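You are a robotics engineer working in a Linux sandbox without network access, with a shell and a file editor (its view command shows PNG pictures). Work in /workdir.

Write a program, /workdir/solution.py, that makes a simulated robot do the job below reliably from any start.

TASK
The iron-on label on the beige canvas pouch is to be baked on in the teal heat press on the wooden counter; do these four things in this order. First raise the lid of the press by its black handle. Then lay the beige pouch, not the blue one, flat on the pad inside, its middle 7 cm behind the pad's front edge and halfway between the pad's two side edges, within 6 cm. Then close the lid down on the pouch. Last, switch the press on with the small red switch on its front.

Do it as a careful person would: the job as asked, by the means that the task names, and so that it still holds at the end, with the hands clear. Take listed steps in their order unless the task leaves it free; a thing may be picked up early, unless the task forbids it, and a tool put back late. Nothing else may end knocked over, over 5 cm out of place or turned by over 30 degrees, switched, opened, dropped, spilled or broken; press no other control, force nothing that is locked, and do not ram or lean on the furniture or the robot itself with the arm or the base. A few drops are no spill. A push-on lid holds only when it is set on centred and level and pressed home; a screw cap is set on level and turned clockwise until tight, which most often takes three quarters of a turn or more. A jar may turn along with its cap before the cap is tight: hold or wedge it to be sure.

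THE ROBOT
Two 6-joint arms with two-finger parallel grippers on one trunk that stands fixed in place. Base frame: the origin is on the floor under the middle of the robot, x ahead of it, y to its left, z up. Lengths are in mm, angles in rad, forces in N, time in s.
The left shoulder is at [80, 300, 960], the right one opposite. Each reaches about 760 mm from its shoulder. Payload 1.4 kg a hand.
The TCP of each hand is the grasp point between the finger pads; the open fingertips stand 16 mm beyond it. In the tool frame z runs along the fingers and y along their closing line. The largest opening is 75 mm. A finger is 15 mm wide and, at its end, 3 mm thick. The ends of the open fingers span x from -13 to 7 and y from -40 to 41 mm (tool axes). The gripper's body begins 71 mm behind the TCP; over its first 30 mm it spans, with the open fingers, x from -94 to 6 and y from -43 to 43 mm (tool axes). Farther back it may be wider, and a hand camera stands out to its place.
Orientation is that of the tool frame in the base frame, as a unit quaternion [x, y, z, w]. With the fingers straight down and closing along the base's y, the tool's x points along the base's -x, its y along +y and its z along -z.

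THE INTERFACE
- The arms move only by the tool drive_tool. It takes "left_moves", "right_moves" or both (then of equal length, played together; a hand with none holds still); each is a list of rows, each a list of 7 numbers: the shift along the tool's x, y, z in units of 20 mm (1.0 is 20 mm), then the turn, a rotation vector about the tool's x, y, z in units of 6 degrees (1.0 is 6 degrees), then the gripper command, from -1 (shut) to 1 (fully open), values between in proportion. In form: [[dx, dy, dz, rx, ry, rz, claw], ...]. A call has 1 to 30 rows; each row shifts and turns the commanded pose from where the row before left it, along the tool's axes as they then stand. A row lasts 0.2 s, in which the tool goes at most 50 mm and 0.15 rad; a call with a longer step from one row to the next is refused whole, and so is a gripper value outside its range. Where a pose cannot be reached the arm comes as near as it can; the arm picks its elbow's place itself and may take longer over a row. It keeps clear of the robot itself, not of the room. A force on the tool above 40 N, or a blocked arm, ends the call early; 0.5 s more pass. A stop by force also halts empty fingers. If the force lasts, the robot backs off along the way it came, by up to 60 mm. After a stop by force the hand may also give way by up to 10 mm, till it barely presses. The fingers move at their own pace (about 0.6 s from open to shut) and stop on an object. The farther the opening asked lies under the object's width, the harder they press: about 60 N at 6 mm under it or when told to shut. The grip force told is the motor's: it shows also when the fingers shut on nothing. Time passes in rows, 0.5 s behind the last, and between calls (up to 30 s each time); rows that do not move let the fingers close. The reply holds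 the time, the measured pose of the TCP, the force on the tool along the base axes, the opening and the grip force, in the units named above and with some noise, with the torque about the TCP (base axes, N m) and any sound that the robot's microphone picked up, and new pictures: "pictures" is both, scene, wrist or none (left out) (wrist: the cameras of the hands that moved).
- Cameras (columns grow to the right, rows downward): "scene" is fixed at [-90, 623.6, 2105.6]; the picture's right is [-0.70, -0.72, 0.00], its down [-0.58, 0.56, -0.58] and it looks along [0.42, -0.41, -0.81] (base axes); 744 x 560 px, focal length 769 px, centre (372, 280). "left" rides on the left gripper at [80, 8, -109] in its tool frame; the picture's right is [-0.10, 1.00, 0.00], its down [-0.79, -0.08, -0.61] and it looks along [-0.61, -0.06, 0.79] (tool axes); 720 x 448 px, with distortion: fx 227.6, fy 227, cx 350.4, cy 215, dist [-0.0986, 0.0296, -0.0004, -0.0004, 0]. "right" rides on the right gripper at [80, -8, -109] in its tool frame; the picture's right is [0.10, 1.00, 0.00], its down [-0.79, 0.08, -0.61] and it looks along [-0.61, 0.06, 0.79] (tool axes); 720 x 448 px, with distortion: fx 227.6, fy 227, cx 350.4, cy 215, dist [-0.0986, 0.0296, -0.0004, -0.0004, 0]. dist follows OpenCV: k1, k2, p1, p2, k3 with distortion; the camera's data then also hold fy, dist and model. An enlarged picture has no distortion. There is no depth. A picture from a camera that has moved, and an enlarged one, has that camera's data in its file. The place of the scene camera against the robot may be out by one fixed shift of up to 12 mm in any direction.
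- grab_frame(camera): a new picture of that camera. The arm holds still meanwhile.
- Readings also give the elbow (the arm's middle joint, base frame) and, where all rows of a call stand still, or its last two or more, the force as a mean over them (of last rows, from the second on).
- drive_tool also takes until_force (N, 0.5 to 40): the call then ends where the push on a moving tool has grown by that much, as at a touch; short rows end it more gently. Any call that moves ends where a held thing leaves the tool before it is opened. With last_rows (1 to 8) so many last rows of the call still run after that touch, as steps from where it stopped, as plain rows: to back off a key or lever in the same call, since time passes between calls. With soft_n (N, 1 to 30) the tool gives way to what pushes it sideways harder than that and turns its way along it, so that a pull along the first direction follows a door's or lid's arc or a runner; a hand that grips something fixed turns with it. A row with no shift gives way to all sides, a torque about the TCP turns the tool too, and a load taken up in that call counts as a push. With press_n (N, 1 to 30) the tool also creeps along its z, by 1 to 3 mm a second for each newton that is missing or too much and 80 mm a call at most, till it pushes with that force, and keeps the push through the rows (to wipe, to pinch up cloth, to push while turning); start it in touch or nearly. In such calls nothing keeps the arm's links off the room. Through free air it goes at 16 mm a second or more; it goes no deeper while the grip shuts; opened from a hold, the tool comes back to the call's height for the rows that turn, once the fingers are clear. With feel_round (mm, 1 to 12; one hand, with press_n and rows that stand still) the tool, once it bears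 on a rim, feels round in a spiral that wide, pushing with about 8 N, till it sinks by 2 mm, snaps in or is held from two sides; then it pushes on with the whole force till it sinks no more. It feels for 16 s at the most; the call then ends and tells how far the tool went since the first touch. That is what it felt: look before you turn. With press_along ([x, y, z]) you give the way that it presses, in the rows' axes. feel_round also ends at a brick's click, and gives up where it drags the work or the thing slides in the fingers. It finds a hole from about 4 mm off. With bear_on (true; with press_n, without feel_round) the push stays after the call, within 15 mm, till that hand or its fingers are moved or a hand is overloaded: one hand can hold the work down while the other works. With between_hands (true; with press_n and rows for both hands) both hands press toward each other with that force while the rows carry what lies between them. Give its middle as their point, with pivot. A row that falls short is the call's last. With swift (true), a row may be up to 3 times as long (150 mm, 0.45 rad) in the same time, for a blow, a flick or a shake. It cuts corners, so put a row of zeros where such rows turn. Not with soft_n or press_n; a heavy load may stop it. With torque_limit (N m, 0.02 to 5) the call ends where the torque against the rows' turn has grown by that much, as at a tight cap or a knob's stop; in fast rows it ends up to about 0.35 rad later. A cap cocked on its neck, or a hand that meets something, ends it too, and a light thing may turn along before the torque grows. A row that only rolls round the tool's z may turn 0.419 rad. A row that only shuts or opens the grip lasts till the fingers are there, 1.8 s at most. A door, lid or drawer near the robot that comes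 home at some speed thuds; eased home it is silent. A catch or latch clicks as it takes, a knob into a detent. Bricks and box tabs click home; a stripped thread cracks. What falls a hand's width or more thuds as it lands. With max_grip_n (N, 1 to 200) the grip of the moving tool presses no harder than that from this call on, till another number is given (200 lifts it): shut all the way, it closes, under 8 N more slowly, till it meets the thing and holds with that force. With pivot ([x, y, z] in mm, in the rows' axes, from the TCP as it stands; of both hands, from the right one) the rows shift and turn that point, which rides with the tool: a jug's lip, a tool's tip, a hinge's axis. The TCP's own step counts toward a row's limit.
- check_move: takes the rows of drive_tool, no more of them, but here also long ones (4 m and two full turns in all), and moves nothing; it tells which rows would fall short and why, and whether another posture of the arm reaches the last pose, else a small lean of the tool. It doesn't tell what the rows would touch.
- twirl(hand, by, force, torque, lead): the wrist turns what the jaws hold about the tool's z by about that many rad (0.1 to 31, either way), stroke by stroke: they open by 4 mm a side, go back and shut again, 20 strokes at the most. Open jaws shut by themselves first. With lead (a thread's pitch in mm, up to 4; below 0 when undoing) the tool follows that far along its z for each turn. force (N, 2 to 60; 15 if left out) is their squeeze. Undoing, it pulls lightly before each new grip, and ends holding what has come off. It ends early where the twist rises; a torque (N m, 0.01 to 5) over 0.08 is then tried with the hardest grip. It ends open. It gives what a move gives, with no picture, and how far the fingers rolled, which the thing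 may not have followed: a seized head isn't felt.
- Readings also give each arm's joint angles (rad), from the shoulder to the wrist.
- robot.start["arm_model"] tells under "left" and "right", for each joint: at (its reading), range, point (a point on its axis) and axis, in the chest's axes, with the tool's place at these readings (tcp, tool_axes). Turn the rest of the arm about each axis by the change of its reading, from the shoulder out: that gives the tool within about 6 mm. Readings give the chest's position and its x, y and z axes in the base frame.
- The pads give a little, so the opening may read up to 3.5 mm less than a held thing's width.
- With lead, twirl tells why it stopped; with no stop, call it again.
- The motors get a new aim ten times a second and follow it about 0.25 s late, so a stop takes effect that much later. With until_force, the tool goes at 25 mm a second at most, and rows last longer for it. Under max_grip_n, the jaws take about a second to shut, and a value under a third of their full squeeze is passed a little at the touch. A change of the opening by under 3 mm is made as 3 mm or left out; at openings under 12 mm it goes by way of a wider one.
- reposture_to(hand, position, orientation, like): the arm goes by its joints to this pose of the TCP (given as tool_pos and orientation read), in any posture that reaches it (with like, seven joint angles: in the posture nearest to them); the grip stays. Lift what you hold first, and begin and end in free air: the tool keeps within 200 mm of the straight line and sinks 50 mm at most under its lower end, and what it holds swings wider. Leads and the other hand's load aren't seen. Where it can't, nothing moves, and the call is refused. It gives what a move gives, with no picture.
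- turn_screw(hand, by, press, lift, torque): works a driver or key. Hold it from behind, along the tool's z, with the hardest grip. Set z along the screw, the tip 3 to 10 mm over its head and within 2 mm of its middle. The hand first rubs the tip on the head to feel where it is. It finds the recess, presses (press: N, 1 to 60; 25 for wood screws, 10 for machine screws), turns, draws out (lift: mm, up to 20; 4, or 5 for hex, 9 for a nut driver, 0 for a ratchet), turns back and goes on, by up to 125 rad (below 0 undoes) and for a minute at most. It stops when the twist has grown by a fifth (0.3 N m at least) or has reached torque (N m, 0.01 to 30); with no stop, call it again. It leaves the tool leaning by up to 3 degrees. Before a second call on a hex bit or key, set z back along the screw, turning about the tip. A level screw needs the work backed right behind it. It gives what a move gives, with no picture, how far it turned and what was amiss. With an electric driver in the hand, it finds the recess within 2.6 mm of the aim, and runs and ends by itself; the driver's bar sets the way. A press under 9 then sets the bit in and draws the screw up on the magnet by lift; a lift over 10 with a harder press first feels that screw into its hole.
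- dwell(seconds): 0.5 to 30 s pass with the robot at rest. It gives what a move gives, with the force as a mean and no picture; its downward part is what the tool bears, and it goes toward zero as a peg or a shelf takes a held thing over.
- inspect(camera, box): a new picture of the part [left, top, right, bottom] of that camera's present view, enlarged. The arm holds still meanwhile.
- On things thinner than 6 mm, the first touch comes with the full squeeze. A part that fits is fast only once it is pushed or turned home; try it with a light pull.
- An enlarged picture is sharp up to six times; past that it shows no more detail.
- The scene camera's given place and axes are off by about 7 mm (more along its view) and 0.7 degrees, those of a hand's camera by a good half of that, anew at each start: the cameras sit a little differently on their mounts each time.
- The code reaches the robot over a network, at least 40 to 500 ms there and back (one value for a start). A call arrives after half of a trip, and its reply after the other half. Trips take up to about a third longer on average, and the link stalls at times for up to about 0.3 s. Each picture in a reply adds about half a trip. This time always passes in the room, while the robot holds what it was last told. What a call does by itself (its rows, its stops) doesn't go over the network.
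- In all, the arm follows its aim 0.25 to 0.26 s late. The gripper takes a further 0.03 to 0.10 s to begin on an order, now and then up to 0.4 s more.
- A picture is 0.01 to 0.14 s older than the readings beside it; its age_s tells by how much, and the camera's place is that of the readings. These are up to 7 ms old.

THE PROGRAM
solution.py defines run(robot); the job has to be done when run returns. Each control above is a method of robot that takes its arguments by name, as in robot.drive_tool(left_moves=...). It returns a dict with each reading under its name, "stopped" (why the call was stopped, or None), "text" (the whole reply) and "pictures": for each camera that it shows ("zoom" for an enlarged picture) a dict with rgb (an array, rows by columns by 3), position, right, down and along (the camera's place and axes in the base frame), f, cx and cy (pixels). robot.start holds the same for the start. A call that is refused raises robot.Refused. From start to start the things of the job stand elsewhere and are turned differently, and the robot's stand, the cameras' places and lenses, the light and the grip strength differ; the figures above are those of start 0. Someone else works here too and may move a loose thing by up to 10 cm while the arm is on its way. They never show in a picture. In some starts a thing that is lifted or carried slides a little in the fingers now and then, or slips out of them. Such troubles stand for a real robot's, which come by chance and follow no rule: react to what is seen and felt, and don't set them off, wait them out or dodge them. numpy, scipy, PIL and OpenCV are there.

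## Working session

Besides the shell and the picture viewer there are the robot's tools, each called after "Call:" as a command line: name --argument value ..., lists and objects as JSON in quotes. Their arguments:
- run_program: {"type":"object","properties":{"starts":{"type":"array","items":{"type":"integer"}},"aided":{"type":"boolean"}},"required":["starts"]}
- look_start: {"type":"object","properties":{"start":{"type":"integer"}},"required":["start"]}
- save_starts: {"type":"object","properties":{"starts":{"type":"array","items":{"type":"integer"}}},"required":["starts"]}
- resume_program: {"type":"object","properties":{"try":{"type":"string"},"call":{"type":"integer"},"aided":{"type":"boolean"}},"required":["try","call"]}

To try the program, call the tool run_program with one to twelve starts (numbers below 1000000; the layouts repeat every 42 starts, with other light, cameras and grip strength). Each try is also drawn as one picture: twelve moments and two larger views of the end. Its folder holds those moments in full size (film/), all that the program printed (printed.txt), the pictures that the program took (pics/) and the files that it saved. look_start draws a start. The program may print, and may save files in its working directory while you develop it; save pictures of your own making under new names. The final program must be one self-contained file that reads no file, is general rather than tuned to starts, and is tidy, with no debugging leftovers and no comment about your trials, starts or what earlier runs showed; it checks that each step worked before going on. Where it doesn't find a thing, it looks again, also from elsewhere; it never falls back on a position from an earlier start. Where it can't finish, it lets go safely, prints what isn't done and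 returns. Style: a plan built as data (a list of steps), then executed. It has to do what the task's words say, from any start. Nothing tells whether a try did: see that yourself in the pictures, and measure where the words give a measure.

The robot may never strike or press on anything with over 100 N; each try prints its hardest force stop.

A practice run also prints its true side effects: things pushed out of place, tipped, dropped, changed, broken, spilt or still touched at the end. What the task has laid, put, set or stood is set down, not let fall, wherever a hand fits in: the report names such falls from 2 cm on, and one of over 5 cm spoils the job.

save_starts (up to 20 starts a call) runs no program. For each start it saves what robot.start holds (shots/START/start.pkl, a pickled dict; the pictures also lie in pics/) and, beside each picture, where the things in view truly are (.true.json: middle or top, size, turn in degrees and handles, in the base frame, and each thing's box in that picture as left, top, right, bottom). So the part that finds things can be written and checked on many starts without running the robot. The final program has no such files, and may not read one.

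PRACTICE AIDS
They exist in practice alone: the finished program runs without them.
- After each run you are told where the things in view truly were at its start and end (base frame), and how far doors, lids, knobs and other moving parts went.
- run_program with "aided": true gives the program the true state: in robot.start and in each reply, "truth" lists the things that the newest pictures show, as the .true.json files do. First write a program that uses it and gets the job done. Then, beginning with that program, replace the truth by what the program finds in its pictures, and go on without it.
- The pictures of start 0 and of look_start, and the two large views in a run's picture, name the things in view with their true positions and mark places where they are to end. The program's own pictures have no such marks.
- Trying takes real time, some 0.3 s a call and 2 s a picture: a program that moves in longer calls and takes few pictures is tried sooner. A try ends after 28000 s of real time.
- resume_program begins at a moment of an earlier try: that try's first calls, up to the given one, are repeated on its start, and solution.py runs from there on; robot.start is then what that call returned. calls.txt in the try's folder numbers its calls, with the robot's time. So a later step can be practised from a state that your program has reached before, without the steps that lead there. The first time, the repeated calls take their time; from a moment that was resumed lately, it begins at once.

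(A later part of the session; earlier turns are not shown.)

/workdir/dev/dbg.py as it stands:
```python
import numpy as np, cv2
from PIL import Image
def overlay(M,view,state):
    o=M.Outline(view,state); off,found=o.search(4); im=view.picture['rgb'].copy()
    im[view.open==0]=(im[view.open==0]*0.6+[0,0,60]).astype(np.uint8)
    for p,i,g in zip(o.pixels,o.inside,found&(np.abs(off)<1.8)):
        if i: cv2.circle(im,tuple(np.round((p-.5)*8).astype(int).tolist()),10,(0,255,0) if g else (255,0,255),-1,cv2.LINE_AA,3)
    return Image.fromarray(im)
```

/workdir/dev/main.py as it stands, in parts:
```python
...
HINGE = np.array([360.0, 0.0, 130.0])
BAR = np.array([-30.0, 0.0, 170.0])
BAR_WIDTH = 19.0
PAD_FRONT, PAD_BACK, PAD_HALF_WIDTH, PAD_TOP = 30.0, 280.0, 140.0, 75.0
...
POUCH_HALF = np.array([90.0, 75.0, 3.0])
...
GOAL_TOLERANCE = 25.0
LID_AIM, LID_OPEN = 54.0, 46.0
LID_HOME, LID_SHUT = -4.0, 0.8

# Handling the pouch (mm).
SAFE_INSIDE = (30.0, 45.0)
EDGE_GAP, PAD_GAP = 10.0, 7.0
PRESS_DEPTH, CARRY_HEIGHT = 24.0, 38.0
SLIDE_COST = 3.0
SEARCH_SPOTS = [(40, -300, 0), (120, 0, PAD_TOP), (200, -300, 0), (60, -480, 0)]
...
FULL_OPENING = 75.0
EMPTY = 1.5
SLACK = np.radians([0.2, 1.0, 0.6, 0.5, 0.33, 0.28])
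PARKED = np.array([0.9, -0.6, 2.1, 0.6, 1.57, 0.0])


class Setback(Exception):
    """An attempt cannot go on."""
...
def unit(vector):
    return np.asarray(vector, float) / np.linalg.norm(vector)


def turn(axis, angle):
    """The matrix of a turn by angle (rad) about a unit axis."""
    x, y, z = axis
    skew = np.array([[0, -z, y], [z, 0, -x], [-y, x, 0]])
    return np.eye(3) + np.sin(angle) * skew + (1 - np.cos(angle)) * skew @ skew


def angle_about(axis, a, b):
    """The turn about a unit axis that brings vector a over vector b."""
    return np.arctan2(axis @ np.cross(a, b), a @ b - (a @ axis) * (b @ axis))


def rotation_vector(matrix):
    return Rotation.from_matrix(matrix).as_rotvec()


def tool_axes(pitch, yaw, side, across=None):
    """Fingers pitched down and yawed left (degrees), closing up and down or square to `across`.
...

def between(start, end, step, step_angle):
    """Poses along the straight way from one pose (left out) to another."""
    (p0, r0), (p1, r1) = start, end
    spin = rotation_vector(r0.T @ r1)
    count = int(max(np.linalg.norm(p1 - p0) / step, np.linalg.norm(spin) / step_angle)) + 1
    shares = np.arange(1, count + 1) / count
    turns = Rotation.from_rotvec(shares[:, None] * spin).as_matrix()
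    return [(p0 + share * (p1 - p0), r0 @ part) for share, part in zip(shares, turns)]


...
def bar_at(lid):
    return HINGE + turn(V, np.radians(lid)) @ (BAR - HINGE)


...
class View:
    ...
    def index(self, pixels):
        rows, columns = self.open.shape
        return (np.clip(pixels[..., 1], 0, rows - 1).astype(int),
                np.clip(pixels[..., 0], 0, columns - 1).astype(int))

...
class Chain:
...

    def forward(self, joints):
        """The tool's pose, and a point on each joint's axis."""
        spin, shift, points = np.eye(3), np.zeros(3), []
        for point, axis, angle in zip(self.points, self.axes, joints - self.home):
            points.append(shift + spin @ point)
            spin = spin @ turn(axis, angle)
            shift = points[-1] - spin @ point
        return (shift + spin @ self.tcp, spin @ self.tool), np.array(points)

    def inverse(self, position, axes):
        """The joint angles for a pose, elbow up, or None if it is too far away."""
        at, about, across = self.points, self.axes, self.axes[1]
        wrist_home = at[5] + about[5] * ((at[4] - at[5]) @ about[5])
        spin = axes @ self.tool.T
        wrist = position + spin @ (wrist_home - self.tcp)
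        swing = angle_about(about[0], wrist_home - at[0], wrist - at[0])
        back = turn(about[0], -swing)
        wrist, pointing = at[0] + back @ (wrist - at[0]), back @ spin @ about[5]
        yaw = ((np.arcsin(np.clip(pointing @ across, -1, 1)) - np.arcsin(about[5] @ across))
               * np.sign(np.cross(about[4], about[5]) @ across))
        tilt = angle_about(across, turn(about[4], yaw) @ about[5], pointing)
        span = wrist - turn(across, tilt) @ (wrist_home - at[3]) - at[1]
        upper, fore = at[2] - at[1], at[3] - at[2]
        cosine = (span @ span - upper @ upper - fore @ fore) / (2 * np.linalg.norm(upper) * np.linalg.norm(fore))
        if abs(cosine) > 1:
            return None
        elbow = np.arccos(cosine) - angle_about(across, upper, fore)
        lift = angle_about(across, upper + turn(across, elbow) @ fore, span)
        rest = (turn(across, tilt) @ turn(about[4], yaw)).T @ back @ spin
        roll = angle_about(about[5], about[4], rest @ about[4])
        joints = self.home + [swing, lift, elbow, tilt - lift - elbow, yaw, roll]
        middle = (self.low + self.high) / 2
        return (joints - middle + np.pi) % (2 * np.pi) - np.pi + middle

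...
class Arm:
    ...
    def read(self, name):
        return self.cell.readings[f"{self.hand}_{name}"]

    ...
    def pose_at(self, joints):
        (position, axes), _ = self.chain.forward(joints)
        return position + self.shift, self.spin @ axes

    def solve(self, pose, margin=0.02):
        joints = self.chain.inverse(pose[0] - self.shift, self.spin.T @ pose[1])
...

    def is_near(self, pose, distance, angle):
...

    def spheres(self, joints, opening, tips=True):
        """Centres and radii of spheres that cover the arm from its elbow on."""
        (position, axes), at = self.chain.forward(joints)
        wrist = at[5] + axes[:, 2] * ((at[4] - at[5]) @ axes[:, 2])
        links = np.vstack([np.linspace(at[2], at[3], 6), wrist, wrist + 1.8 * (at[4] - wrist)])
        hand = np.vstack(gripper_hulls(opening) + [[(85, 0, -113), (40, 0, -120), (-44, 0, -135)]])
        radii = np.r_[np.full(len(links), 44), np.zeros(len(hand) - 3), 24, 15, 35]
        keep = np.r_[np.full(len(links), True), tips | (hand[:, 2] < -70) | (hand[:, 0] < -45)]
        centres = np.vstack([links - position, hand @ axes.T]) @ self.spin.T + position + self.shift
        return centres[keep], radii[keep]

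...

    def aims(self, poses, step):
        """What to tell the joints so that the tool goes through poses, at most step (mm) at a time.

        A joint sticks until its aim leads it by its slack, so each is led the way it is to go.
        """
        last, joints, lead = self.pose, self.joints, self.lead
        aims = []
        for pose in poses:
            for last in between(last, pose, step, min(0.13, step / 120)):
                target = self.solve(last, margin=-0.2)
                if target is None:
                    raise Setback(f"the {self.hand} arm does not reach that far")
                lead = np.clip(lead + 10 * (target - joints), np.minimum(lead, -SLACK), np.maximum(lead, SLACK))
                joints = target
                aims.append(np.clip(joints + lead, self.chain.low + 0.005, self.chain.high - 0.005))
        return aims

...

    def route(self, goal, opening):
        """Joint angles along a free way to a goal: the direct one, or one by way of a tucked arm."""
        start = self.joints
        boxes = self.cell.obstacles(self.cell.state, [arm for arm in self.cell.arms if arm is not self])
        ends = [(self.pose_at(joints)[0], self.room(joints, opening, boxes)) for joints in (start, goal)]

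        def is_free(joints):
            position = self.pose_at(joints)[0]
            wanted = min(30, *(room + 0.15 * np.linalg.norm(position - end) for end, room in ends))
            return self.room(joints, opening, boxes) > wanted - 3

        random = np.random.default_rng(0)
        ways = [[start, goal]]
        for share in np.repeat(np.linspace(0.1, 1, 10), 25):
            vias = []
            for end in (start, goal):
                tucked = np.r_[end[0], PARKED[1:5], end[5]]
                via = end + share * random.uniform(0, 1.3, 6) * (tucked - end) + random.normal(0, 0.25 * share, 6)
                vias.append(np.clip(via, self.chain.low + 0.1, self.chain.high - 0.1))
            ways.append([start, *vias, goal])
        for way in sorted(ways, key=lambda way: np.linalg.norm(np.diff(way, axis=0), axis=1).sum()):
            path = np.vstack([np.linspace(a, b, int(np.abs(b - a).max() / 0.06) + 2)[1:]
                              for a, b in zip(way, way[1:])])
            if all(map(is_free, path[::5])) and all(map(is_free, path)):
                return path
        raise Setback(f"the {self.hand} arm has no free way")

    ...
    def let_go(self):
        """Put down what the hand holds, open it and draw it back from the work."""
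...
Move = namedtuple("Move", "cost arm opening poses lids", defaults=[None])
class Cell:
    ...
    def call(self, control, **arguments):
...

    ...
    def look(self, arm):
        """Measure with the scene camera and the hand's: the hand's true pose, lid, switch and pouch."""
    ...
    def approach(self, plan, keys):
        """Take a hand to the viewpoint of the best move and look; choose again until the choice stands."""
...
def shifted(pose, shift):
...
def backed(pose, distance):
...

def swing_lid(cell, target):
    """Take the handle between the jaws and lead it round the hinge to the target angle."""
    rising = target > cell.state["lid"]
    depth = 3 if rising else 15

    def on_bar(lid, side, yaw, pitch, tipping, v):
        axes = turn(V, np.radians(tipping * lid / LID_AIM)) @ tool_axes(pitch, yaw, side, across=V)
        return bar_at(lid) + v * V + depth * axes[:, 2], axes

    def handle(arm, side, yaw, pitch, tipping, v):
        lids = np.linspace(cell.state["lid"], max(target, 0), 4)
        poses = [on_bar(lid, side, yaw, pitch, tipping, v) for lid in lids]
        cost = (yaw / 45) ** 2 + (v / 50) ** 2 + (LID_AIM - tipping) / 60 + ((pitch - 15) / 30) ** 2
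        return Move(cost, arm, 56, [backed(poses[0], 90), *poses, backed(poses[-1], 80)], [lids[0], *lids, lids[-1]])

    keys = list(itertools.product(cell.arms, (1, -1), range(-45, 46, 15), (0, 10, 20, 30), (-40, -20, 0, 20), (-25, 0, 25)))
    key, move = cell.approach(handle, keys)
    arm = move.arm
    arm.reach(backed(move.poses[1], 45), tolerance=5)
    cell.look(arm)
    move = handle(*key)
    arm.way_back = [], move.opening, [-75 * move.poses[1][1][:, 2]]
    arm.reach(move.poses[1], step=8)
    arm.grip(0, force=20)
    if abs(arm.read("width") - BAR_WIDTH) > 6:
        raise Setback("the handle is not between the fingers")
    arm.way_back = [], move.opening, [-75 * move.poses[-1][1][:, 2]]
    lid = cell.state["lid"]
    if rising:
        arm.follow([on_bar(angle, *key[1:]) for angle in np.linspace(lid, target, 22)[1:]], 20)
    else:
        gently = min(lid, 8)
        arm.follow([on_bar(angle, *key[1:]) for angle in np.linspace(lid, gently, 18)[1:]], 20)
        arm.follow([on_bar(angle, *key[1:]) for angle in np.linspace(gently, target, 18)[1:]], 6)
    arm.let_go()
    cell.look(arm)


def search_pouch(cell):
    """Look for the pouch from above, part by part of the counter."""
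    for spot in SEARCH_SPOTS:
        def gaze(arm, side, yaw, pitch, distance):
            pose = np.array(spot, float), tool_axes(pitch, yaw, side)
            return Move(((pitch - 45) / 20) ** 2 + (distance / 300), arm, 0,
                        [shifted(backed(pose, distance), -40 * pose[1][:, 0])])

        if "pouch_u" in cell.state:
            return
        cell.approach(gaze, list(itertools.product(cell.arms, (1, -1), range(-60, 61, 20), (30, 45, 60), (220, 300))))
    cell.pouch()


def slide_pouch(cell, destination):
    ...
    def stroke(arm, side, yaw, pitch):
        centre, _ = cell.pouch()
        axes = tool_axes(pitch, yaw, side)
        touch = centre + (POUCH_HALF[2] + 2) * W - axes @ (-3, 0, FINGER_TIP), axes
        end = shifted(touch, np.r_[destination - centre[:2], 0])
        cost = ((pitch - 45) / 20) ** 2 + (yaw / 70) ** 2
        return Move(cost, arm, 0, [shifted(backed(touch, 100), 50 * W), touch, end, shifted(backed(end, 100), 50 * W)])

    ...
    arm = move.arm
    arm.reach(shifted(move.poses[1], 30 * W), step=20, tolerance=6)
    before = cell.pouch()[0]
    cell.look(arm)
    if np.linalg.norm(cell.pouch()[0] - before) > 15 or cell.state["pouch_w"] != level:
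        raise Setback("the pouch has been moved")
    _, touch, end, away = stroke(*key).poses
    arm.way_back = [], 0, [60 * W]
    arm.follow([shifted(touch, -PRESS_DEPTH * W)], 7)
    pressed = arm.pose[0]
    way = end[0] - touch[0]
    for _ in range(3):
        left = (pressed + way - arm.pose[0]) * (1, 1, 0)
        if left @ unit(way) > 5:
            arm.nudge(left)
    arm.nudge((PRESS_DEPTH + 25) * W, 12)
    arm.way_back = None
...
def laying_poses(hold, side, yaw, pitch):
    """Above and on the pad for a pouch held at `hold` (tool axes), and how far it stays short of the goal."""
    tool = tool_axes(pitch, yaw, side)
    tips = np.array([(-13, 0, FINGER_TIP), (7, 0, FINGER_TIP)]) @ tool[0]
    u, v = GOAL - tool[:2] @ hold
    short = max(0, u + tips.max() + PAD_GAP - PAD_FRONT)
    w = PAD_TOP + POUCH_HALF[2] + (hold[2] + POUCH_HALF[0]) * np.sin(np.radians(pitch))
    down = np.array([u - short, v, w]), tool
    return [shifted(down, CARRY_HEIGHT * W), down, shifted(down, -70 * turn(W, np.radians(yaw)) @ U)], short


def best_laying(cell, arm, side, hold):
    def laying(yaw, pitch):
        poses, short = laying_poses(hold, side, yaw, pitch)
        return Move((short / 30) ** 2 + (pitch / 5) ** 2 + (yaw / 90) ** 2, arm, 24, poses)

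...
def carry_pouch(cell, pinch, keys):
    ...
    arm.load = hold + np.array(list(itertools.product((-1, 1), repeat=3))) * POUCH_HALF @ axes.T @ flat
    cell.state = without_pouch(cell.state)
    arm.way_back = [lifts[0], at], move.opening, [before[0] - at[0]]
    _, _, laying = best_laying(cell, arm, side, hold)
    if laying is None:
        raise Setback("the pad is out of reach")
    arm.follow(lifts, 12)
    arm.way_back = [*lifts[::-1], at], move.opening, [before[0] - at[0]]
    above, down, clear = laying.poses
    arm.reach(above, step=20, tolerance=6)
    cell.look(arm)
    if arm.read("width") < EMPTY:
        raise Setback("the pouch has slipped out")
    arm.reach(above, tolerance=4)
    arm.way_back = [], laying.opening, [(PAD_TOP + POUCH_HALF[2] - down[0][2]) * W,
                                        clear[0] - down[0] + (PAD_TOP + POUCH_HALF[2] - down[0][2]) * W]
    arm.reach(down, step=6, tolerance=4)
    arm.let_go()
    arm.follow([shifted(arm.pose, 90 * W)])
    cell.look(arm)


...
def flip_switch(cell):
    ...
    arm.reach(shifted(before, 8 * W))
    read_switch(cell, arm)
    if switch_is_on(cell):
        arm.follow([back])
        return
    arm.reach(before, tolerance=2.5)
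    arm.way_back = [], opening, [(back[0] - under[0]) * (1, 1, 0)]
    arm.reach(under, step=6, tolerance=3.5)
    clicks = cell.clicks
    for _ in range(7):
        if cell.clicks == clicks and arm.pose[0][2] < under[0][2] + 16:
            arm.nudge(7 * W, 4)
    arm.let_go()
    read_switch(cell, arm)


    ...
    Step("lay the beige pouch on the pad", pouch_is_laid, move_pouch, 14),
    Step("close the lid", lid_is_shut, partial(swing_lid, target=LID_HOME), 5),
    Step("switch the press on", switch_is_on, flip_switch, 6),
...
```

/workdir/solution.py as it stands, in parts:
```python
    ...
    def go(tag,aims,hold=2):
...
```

```bash
cd /workdir; python3 - <<'EOF'
s=open('dev/main.py').read()
def rep(a,b,cnt=1):
    global s
    assert s.count(a)>=1,a
    if cnt==1: assert s.count(a)==1,(a,s.count(a))
    s=s.replace(a,b)
def block(start,end,new):
    global s
    i=s.index(start); j=s.index(end,i); s=s[:i]+new+s[j:]

rep('''def between(start, end, step, step_angle):''','''def between(start, end, step, step_angle, least=0):''')
rep('''np.linalg.norm(spin) / step_angle)) + 1''','''np.linalg.norm(spin) / step_angle, least)) + 1''')
block('    def forward(self, joints):','    def inverse(self, position, axes):','''    def forward(self, joints):
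        """The tool's pose, and each joint's axis as a point and a direction."""
        spin, shift, points, axes = np.eye(3), np.zeros(3), [], []
        for point, axis, angle in zip(self.points, self.axes, joints - self.home):
            points.append(shift + spin @ point)
            axes.append(spin @ axis)
            spin = spin @ turn(axis, angle)
            shift = points[-1] - spin @ point
        return (shift + spin @ self.tcp, spin @ self.tool), np.array(points), np.array(axes)

    def give(self, joints, force):
        """How far the aims must lie beyond the soft joints for the tool to push with a force (N)."""
        (position, _), points, axes = self.forward(joints)
        return np.cross(axes, position - points) @ force / 1000 / STIFFNESS

''')
rep("        (position, axes), _ = self.chain.forward(joints)\n","        position, axes = self.chain.forward(joints)[0]\n")
rep("        (position, axes), at = self.chain.forward(joints)\n","        (position, axes), at, _ = self.chain.forward(joints)\n")
rep("SLACK = np.radians([0.2, 1.0, 0.6, 0.5, 0.33, 0.28])\n","")
rep("PARKED = np.array([0.9, -0.6, 2.1, 0.6, 1.57, 0.0])\n","""
# The arms' joints (rad, N m/rad).
PARKED = np.array([0.9, -0.6, 2.1, 0.6, 1.57, 0.0])
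SLACK = np.radians([0.2, 0.8, 0.5, 0.45, 0.3, 0.25])
STIFFNESS = np.array([80.0, 80.0, 80.0, 40.0, 10.0, 10.0])
""")
block('    def aims(self, poses, step):','    def route(self, goal, opening):','''    def aims(self, poses, step, pushes=None):
        """The joints' aims that take the tool through poses, step (mm) at a time, pushing as given (N).

        A joint sticks until its aim leads it by its slack, so each is led the way it is to go.
        """
        last, joints, force = self.pose, self.joints, np.zeros(3)
        lead, aims = np.clip(self.lead, -2 * SLACK, 2 * SLACK), []
        for pose, push in zip(poses, np.zeros((len(poses), 3)) if pushes is None else pushes):
            way = between(last, pose, step, min(0.13, step / 120), 6 * np.linalg.norm(push - force) / step)
            for last, force in zip(way, np.linspace(force, push, len(way) + 1)[1:]):
                target = self.solve(last, margin=-0.2)
                if target is None:
                    raise Setback(f"the {self.hand} arm does not reach that far")
                lead = np.clip(lead + 10 * (target - joints), np.minimum(lead, -SLACK), np.maximum(lead, SLACK))
                joints = target
                aim = joints + lead + self.chain.give(joints, force)
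                aims.append(np.clip(aim, self.chain.low + 0.005, self.chain.high - 0.005))
        return aims

    def drive(self, aims, **options):
        """Play the joints' aims as rows; why the arm stopped, or None."""
        rows, last = [], self.chain.forward(self.joints + self.lead)[0]
        claw = 2 * self.opening / FULL_OPENING - 1
        for aim in aims:
            for position, axes in between(last, self.chain.forward(aim)[0], 48, 0.14):
                row = [*(position - last[0]) @ last[1] / 20, *np.degrees(rotation_vector(last[1].T @ axes)) / 6, claw]
                rows.append(([float(number) for number in row], aim))
                last = position, axes
        for first in range(0, len(rows), 30):
            moves, goals = zip(*rows[first:first + 30])
            reply = self.cell.call("drive_tool", **{f"{self.hand}_moves": list(moves)}, **options)
            aim_is_lost = reply["stopped"] or "out of reach" in reply["text"]
            self.lead = np.zeros(6) if aim_is_lost else goals[-1] - self.joints
            if reply["stopped"]:
                return reply["stopped"]
        return None

    def follow(self, poses, step=25, pushes=None):
        stopped = self.drive(self.aims(poses, step, pushes))
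        if stopped:
            raise Setback(stopped)

    def reach(self, pose, step=12, tolerance=2.5):
        """Go straight to a pose, then make up for what the soft joints left out."""
        self.follow([pose], step)
        for _ in range(3):
            if self.is_near(pose, tolerance, 1.5):
                break
            self.follow([pose], 8)

    def grip(self, opening, force=200):
        self.opening = opening
        for _ in range(2):
            if not self.drive([self.joints + np.clip(self.lead, -2 * SLACK, 2 * SLACK)], max_grip_n=force):
                break

''')
block('def swing_lid(cell, target):','def search_pouch(cell):','''def swing_lid(cell, target):
    """Take the handle between the jaws and lead it round the hinge to the target angle."""
    way = np.sign(target - cell.state["lid"])
    depth = 4 if way > 0 else 9

    def on_bar(lid, side, yaw, pitch, tipping, v):
        axes = turn(V, np.radians(tipping * lid / LID_AIM)) @ tool_axes(pitch, yaw, side, across=V)
        return bar_at(lid) + v * V + depth * axes[:, 2], axes

    def handle(arm, side, yaw, pitch, tipping, v):
        lids = np.linspace(cell.state["lid"], target, 4)
        poses = [on_bar(lid, side, yaw, pitch, tipping, v) for lid in lids]
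        cost = (yaw / 45) ** 2 + (v / 50) ** 2 + (LID_AIM - tipping) / 60 + ((pitch - 15) / 30) ** 2
        return Move(cost, arm, 56, [backed(poses[0], 90), *poses, backed(poses[-1], 80)], [lids[0], *lids, lids[-1]])

    def tangent(lid):
        return way * unit(np.cross(V, bar_at(lid) - HINGE))

    def lid_in_hand():
        return np.degrees(angle_about(V, BAR - HINGE, arm.pose[0] - offset - HINGE))

    def lead_to(end, step):
        lids = np.linspace(lid_in_hand(), end, 8)
        error = arm.pose[0] - on_bar(lids[0], *key[1:])[0]
        arm.follow([shifted(on_bar(lid, *key[1:]), error) for lid in lids], step, [LID_DRAG * tangent(lid) for lid in lids])

    keys = list(itertools.product(cell.arms, (1, -1), range(-45, 46, 15), (0, 10, 20, 30), (-40, -20, 0, 20), (-25, 0, 25)))
    key, move = cell.approach(handle, keys)
    arm = move.arm
    arm.reach(backed(move.poses[1], 45), tolerance=5)
    cell.look(arm)
    move = handle(*key)
    arm.way_back = [], move.opening, [-75 * move.poses[1][1][:, 2]]
    arm.reach(move.poses[1], step=8, tolerance=4)
    arm.grip(0, force=20)
    if abs(arm.read("width") - BAR_WIDTH) > 6:
        raise Setback("the handle is not between the fingers")
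    offset = arm.pose[0] - bar_at(cell.state["lid"])
    if way > 0:
        for force in CATCH_FORCES:
            if lid_in_hand() < 3:
                arm.follow([arm.pose], 12, [force * (tangent(0) + 0.4 * U)])
        if lid_in_hand() < 3:
            raise Setback("the lid does not come free")
    arm.way_back = [], move.opening, [-75 * move.poses[-1][1][:, 2]]
    if way > 0:
        lead_to((lid_in_hand() + target) / 2, 20)
        lead_to(target, 14)
    else:
        for lid in (28, 8):
            if lid_in_hand() > lid:
                lead_to(lid, 20)
        lead_to(target, 5)
        arm.follow([arm.pose], 5, [CATCH_FORCES[0] * tangent(0)])
        arm.follow([arm.pose], 20)
    arm.let_go()
    cell.look(arm)


''')
rep("LID_AIM, LID_OPEN = 54.0, 46.0\nLID_HOME, LID_SHUT = -4.0, 0.8\n","LID_AIM, LID_OPEN, LID_SHUT = 53.0, 46.0, 0.8\n")
rep("partial(swing_lid, target=LID_HOME)","partial(swing_lid, target=0.0)")
rep("PRESS_DEPTH, CARRY_HEIGHT = 24.0, 38.0\n","CARRY_HEIGHT = 38.0\n")
rep("# Handling the pouch (mm).","""# Forces (N).
CATCH_FORCES = (13.0, 17.0, 21.0, 26.0)
LID_DRAG = 2.0
SLIDE_PRESS, SLIDE_DRAG = 6.0, 2.0

# Handling the pouch (mm).""")
block("    arm.follow([shifted(touch, -PRESS_DEPTH * W)], 7)","    cell.look(arm)\n\n\ndef pinch_pose",'''    arm.reach(shifted(touch, 10 * W))
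    press, none = -SLIDE_PRESS * W, np.zeros(3)
    arm.follow([touch, touch, end, end, shifted(end, 25 * W)], 7,
               [none, press, press + SLIDE_DRAG * unit(end[0] - touch[0]), none, none])
    arm.way_back = None
    arm.follow([away])
''')
rep("cost = ((pitch - 45) / 20) ** 2 + (yaw / 70) ** 2","cost = ((pitch - 50) / 20) ** 2 + (yaw / 70) ** 2")
rep('''    return [shifted(down, CARRY_HEIGHT * W), down, shifted(down, -70 * turn(W, np.radians(yaw)) @ U)], short''',
'''    free = np.array([u - short, v, PAD_TOP + POUCH_HALF[2] + 4]), tool
    return [shifted(down, CARRY_HEIGHT * W), down, free, shifted(free, -90 * turn(W, np.radians(yaw)) @ U)], short''')
rep("arm, 24, poses)","arm, 34, poses)")
rep("    above, down, clear = laying.poses\n","    above, down, free, clear = laying.poses\n")
block("    arm.way_back = [], laying.opening, [(PAD_TOP","    arm.follow([shifted(arm.pose, 90 * W)])",'''    arm.way_back = [down], laying.opening, [free[0] - down[0], clear[0] - down[0]]
    arm.reach(down, step=6, tolerance=4)
    arm.let_go()
''')
block("    clicks = cell.clicks\n","    arm.let_go()\n    read_switch",'''    lifted = shifted(under, 14 * W)
    arm.follow([lifted, lifted], 4, [np.zeros(3), SWITCH_FORCE * W])
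''')
rep("SLIDE_PRESS, SLIDE_DRAG = 6.0, 2.0\n","SLIDE_PRESS, SLIDE_DRAG = 6.0, 2.0\nSWITCH_FORCE = 3.0\n")
open('dev/main.py','w').write(s)
EOF
cp dev/wrap.py solution.py; cd dev; OMP_NUM_THREADS=1 python3 fake.py 0 2>&1 | grep -v "CHOOSE laying" | cut -c1-150 | tail -70
```

```text
  #38 r t=83 foll/reach p [  4.1   3.3 109.5] err [-1.5  3.4 -6.5] [-0.8  0.3  0.5] w 3.5 F [1. 0. 0.] lead [-0.   0.   0.1 -0.  -0.   0. ] m 0.40 
  #39 r t=84 foll/reach p [  6.9  -3.3 123.4] err [ 1.3 -3.2  7.4] [ 0.9 -0.4 -0.5] w 3.5 F [1. 0. 0.] lead [-0.   0.   0.1 -0.  -0.   0. ] m 0.41 
  #40 r t=85 foll/reach p [  4.1   3.3 109.5] err [-1.5  3.4 -6.5] [-0.8  0.3  0.5] w 3.5 F [1. 0. 0.] lead [-0.   0.   0.1 -0.  -0.   0. ] m 0.40 
  #41 r t=86 foll/reach p [  6.9  -3.3 123.4] err [ 1.3 -3.2  7.4] [ 0.9 -0.4 -0.5] w 3.5 F [1. 0. 0.] lead [-0.   0.   0.1 -0.  -0.   0. ] m 0.41 
LOOK lid=53.2 switch=0.0
  #42 r t=87 foll/reach p [  4.1   3.3 109.5] err [-1.5  3.4 -6.5] [-0.8  0.3  0.5] w 3.5 F [1. 0. 0.] lead [-0.   0.   0.1 -0.  -0.   0. ] m 0.40 
  #43 r t=88 foll/reach p [  6.9  -3.3 123.4] err [ 1.3 -3.2  7.4] [ 0.9 -0.4 -0.5] w 3.5 F [1. 0. 0.] lead [-0.   0.   0.1 -0.  -0.   0. ] m 0.41 
  #44 r t=89 foll/reach p [  4.1   3.3 109.5] err [-1.5  3.4 -6.5] [-0.8  0.3  0.5] w 3.5 F [1. 0. 0.] lead [-0.   0.   0.1 -0.  -0.   0. ] m 0.40 
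  #45 r t=90 foll/reach p [  6.9  -3.3 123.4] err [ 1.3 -3.2  7.4] [ 0.9 -0.4 -0.5] w 3.5 F [1. 0. 0.] lead [-0.   0.   0.1 -0.  -0.   0. ] m 0.41 
  #46 r t=92 foll/reach p [ 3.9  3.  74.4] err [-1.7  3.1 -3.6] [-0.1 -0.2  0.5] w 3.5 F [1. 0. 0.] lead [-0.  0.  0. -0. -0.  0.] m 0.38 
  #47 r t=93 foll/reach p [ 7.1 -3.  82.6] err [ 1.5 -2.9  4.6] [ 0.1  0.1 -0.5] w 3.5 F [1. 0. 0.] lead [-0.  0.  0. -0. -0.  0.] m 0.40 
  #48 r t=94 foll/reach p [ 3.9  3.  74.4] err [-1.7  3.1 -3.6] [-0.1 -0.2  0.5] w 3.5 F [1. 0. 0.] lead [-0.  0.  0. -0. -0.  0.] m 0.38 
  #49 r t=95 foll/reach p [ 7.1 -3.  82.6] err [ 1.5 -2.9  4.6] [ 0.1  0.1 -0.5] w 3.5 F [1. 0. 0.] lead [-0.  0.  0. -0. -0.  0.] m 0.40 
  #50 r t=96 let_/carry_ p [ 3.9  3.  74.4] err [-1.7  3.1 -3.6] [-0.1 -0.2  0.5] w 3.5 F [1. 0. 0.] lead [-0.  0.  0. -0. -0.  0.] m 0.38 
  #51 r t=97 grip/let_go p [ 3.9  3.  74.4] err [0. 0. 0.] [0. 0. 0.] w 34.0 F [1. 0. 0.] lead [-0.  0.  0. -0. -0.  0.] m 0.38 
  #52 r t=99 let_/carry_ p [-82.8 -28.1  85.4] err [-2.1 -0.2  7. ] [ 0.5 -0.4 -0.1] w 34.0 F [1. 0. 0.] lead [-0.  0.  0. -0. -0.  0.] m 0.48 
  #53 r t=101 foll/carry_ p [-82.8 -28.  186.1] err [ 0.   0.1 10.7] [ 0.8 -0.4  0. ] w 34.0 F [1. 0. 0.] lead [-0.   0.   0.1 -0.  -0.   0. ] m 0.48 
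LOOK lid=53.2 switch=0.0 pu=85.7 pv=3.9 pw=78.0 pyaw=47.6
===== close the lid
CHOOSE handle 2.92 (left -1 15 0 -20 0) base 1.58 margin 0.29 cpu 0.7
  #55 r t=109 foll/travel p [-308.1 -728.8  244.7] err [-2.5  3.1 -1.1] [ 0.4 -0.2 -0.1] w 34.0 F [1. 0. 0.] lead [ 0.   0.   0.  -0.1  0.  -0. ] m 0.
  #56 l t=114 foll/travel p [ 86.4 -23.2 437.9] err [ 1.6 -2.2 -1.4] [-0.4 -0.3 -0.1] w 56.0 F [-0.  0.  0.] lead [-0.   0.2 -0.2  0.1 -0.  -0. ] m 0.
LOOK lid=53.2 switch=0.0 pu=85.7 pv=3.9 pw=78.0 pyaw=47.6
CHOOSE handle 1.70 (left -1 15 0 -20 0) base 1.58 margin 0.29 cpu 0.5
  #57 l t=116 foll/reach p [129.4  -8.8 449. ] err [ 3.8  0.5 -5.3] [-0.   0.6 -0.2] w 56.0 F [-0.  0.  0.] lead [ 0.   0.2 -0.3  0.1 -0.  -0.1] m 0.5
  #58 l t=117 foll/reach p [120.1  -9.2 460.6] err [-5.6  0.1  6.3] [-0.1 -0.7  0.2] w 56.0 F [-0.  0.  0.] lead [ 0.   0.2 -0.3  0.1 -0.  -0.1] m 0.5
  #59 l t=118 foll/reach p [129.4  -8.8 449. ] err [ 3.8  0.5 -5.3] [-0.   0.6 -0.2] w 56.0 F [-0.  0.  0.] lead [ 0.   0.2 -0.3  0.1 -0.  -0.1] m 0.5
  #60 l t=119 foll/reach p [120.1  -9.2 460.6] err [-5.6  0.1  6.3] [-0.1 -0.7  0.2] w 56.0 F [-0.  0.  0.] lead [ 0.   0.2 -0.3  0.1 -0.  -0.1] m 0.5
LOOK lid=53.2 switch=0.0 pu=85.7 pv=3.9 pw=78.0 pyaw=47.6
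  #61 l t=121 foll/reach p [170.    3.2 463.3] err [ 3.5  0.9 -5.9] [-0.   0.6 -0.2] w 56.0 F [-0.  0.  0.] lead [ 0.   0.3 -0.4  0.2 -0.  -0.1] m 0.2
  #62 l t=122 foll/reach p [160.    2.3 479.3] err [-6.5  0.  10.1] [-0.2 -1.1  0.2] w 56.0 F [-0.  0.  0.] lead [ 0.   0.3 -0.4  0.2 -0.  -0.1] m 0.3
  #63 l t=123 foll/reach p [170.    3.2 463.3] err [ 3.5  0.9 -5.9] [-0.   0.6 -0.2] w 56.0 F [-0.  0.  0.] lead [ 0.   0.3 -0.4  0.2 -0.  -0.1] m 0.2
  #64 l t=124 foll/reach p [160.    2.3 479.3] err [-6.5  0.  10.1] [-0.2 -1.1  0.2] w 56.0 F [-0.  0.  0.] lead [ 0.   0.3 -0.4  0.2 -0.  -0.1] m 0.3
  #65 l t=125 grip/swing_ p [160.    2.3 479.3] err [0. 0. 0.] [0. 0. 0.] w 19 F [-0.  0.  0.] lead [ 0.   0.3 -0.4  0.2 -0.  -0.1] m 0.30 
  #66 l t=128 foll/lead_t p [ 33.4   1.6 354.6] err [-3.  -0.7 -5.5] [0.2 0.7 0.1] w 19 F [-0.  0.  0.] lead [-0.   0.2 -0.2  0.1 -0.  -0. ] m 0.55 
  #67 l t=131 foll/lead_t p [-18.7   0.8 214.4] err [ -1.1  -0.8 -20.6] [1.  2.6 0.1] w 19 F [-0.  0.  0.] lead [-0.   0.1 -0.1  0.1 -0.  -0. ] m 0.51
  #68 l t=133 foll/lead_t p [-26.3   0.7 162.1] err [ -3.   -0.1 -19.8] [1.1 2.6 0.1] w 19 F [-0.  0.  0.] lead [-0.   0.1 -0.1  0.1 -0.  -0. ] m 0.46
  #69 l t=137 foll/swing_ p [-44.2   5.5  84.3] err [-17.8   4.8 -77.8] [ 7.1 12.6 -0.7] w 19 F [-0.  0.  0.] lead [-0.   0.1 -0.1  0.1 -0.  -0.1] m 0
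  #70 l t=138 foll/swing_ p [-44.2   5.5  84.3] err [0. 0. 0.] [-0. -0. -0.] w 19 F [-0.  0.  0.] lead [-0.   0.1 -0.1  0.1 -0.  -0.1] m 0.50 
  #70 l t=138 let_/swing_ p [-44.2   5.5  84.3] err [0. 0. 0.] [0. 0. 0.] w 19 F [-0.  0.  0.] lead [-0.   0.1 -0.1  0.1 -0.  -0.1] m 0.50 
  #71 l t=139 grip/let_go p [-44.2   5.5  84.3] err [0. 0. 0.] [0. 0. 0.] w 56.0 F [-0.  0.  0.] lead [-0.   0.1 -0.1  0.1 -0.  -0.1] m 0.50 
  #72 l t=141 let_/swing_ p [-119.7  -13.1   85.2] err [-3.   0.8  1. ] [-0.2 -0.1  0.1] w 56.0 F [-0.  0.  0.] lead [-0.1  0.  -0.1  0.1 -0.1 -0.1] m
LOOK lid=0.0 switch=0.0 pu=85.7 pv=3.9 pw=78.0 pyaw=47.6
===== switch the press on
CHOOSE shovel 3.03 (right -1 0 26) base 0.44 margin 0.63 cpu 0.1
  #73 l t=147 foll/travel p [-308.   330.5  251.4] err [-2.4 -1.6  5.6] [ 0.6 -0.6 -0.2] w 56.0 F [-0.  0.  0.] lead [ 0.3  0.1 -0.1  0.   0.3  0. ] m
  #75 r t=156 foll/travel p [ -74.  -121.7   74.4] err [-1.   1.3 -4.1] [-1.   0.2  0.1] w 64.0 F [1. 0. 0.] lead [-0.  0.  0. -0. -0. -0.] m 0.67 
LOOK lid=0.0 switch=0.0 pu=85.7 pv=3.9 pw=78.0 pyaw=47.6
CHOOSE shovel 1.75 (right -1 0 26) base 0.44 margin 0.63 cpu 0.1
  #76 r t=157 foll/reach p [ -32.5 -122.1   47.7] err [ 2.5  0.9 -3.8] [0.  0.  0.1] w 64.0 F [1. 0. 0.] lead [-0.  0.  0. -0. -0.  0.] m 0.73 
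  #77 r t=158 foll/reach p [ -37.7 -123.7   56.1] err [-2.6 -0.7  4.6] [ 0.  -0.1 -0.1] w 64.0 F [1. 0. 0.] lead [-0.  0.  0. -0. -0.  0.] m 0.72 
  #78 r t=159 foll/reach p [ -32.5 -122.1   47.7] err [ 2.5  0.9 -3.8] [0.  0.  0.1] w 64.0 F [1. 0. 0.] lead [-0.  0.  0. -0. -0.  0.] m 0.73 
  #79 r t=160 foll/reach p [ -37.7 -123.7   56.1] err [-2.6 -0.7  4.6] [ 0.  -0.1 -0.1] w 64.0 F [1. 0. 0.] lead [-0.  0.  0. -0. -0.  0.] m 0.72 
  #80 r t=161 foll/reach p [ -33.8 -123.8   36.6] err [ 1.3 -0.8 -6.9] [-0.4  0.4  0.1] w 64.0 F [1. 0. 0.] lead [-0.  0.  0. -0. -0.  0.] m 0.73 
  #81 r t=162 foll/reach p [ -37.  -122.8   49.7] err [-2.   0.2  6.3] [ 0.2 -0.3 -0.1] w 64.0 F [1. 0. 0.] lead [-0.  0.  0. -0. -0.  0.] m 0.72 
  #82 r t=163 foll/reach p [ -32.5 -122.1   39.7] err [ 2.5  0.9 -3.8] [0.  0.  0.1] w 64.0 F [1. 0. 0.] lead [-0.  0.  0. -0. -0.  0.] m 0.73 
  #83 r t=164 foll/reach p [ -37.6 -123.6   48.1] err [-2.6 -0.6  4.6] [ 0.  -0.1 -0.1] w 64.0 F [1. 0. 0.] lead [-0.  0.  0. -0. -0.  0.] m 0.72 
  #84 r t=166 foll/reach p [  -1.7 -123.9   37.7] err [ 1.3 -0.9 -5.8] [-0.7  0.6  0.1] w 64.0 F [1. 0. 0.] lead [-0.  0.  0. -0. -0.  0.] m 0.65 
  #85 r t=166 foll/reach p [  -4.5 -121.9   50.1] err [-1.4  1.1  6.6] [ 0.7 -0.6 -0.1] w 64.0 F [1. 0. 0.] lead [-0.  0.  0. -0. -0.  0.] m 0.67 
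  #86 r t=167 foll/reach p [  -1.7 -123.9   37.7] err [ 1.3 -0.9 -5.8] [-0.7  0.6  0.1] w 64.0 F [1. 0. 0.] lead [-0.  0.  0. -0. -0.  0.] m 0.65 
  #87 r t=168 foll/reach p [  -4.5 -121.9   50.1] err [-1.4  1.1  6.6] [ 0.7 -0.6 -0.1] w 64.0 F [1. 0. 0.] lead [-0.  0.  0. -0. -0.  0.] m 0.67 
  #88 r t=170 foll/flip_s p [   1.9 -123.4   89.2] err [ 5.  -0.4 31.7] [ 1.3 -2.7 -0.8] w 64.0 F [1. 0. 0.] lead [-0.  0.  0. -0. -0.  0.] m 0.62 
  #88 r t=170 let_/flip_s p [   1.9 -123.4   89.2] err [0. 0. 0.] [0. 0. 0.] w 64.0 F [1. 0. 0.] lead [-0.  0.  0. -0. -0.  0.] m 0.62 
  #89 r t=171 grip/let_go p [   1.9 -123.4   89.2] err [0. 0. 0.] [0. 0. 0.] w 64.0 F [1. 0. 0.] lead [-0.  0.  0. -0. -0.  0.] m 0.62 
  #90 r t=173 let_/flip_s p [ -69.9 -123.1   95.1] err [-1.8  0.3  5.9] [ 0.8 -0.6 -0.1] w 64.0 F [1. 0. 0.] lead [-0.  0.  0. -0. -0.  0.] m 0.64 
===== take the hands away
  #92 r t=182 foll/travel p [-306.9 -731.   247.6] err [-1.3  1.   1.8] [-0.6 -0.4  0.2] w 64.0 F [1. 0. 0.] lead [ 0.   0.   0.  -0.1  0.  -0. ] m 0.
all steps are done
!!! all steps are done
time 181.59999999999863
```

Call:
run_program --starts '[0]' --aided true

```text
start 0: the program ran to its end; ended at 257 s after 147 calls; force stops 0; side effects: none; picture: runs/016_start0/film.png
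truly, at the start (base frame, mm): heat press lid middle [706.0, 200.0, 957.0], turned to -0.0 degrees (shut 0.0, open 55.0); canvas pouch middle [573.0, -89.0, 853.0], turned 12.0 degrees; heat press power switch middle [539.0, 80.0, 874.0], turned to -0.0 degrees (shut 0.0, open 40.0); heat press heat dial middle [540.0, 150.0, 882.0], turned to 0.0 degrees (shut 0.0, open 180.0); tumble dryer start button middle [504.0, 465.0, 760.0], slid to -0.0 (shut 0.0, open 2.0); creased cotton square middle [680.0, -460.0, 865.0], its own corners [[552.0, -335.0, 867.0], [551.0, -583.0, 864.0], [809.0, -582.0, 865.0], [810.0, -335.0, 864.0]], 99% lying open; wool pressing mat middle [680.0, -460.0, 856.0], turned -90.0 degrees; tumble dryer power button middle [504.0, 570.0, 760.0], slid to -0.0 (shut 0.0, open 2.0); mug middle [650.0, 520.0, 897.0], turned -90.0 degrees
truly, at the end (base frame, mm): heat press lid middle [706.0, 200.0, 958.0], turned to 0.3 degrees (shut 0.0, open 55.0); canvas pouch middle [631.0, 200.0, 928.0], turned 41.0 degrees; heat press power switch middle [539.0, 80.0, 882.0], turned to 40.0 degrees (shut 0.0, open 40.0); tumble dryer power button middle [504.0, 570.0, 760.0], slid to -0.0 (shut 0.0, open 2.0); tumble dryer start button middle [504.0, 465.0, 760.0], slid to -0.0 (shut 0.0, open 2.0)
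truly, parts that move: heat press lid turns from 0 (shut) to 55 (open) degrees: -0 at the start, -0 to 51.4 on the way, 0.3 at the end; heat press power switch turns from 0 (shut) to 40 (open) degrees: -0 at the start, -0 to 40 on the way, 40 at the end; heat press heat dial turns from 0 (shut) to 180 (open) degrees: 0 at the start, 0 to 0 on the way, 0 at the end; tumble dryer start button slides from 0 (shut) to 2 (open) mm: -0 at the start, -0 to -0 on the way, -0 at the end; tumble dryer power button slides from 0 (shut) to 2 (open) mm: -0 at the start, -0 to -0 on the way, -0 at the end; pressing bench top left drawer slides from 0 (shut) to 353 (open) mm: 0 at the start, 0 to 0 on the way, 0 at the end; kettle switch turns from 0 (shut) to 14 (open) degrees: 0 at the start, 0 to 0 on the way, 0 at the end
raise the lid: the handle is not between the fingers; looking again
close the lid: the handle is not between the fingers; looking again
close the lid: the handle is not between the fingers; looking again
all steps are done
```

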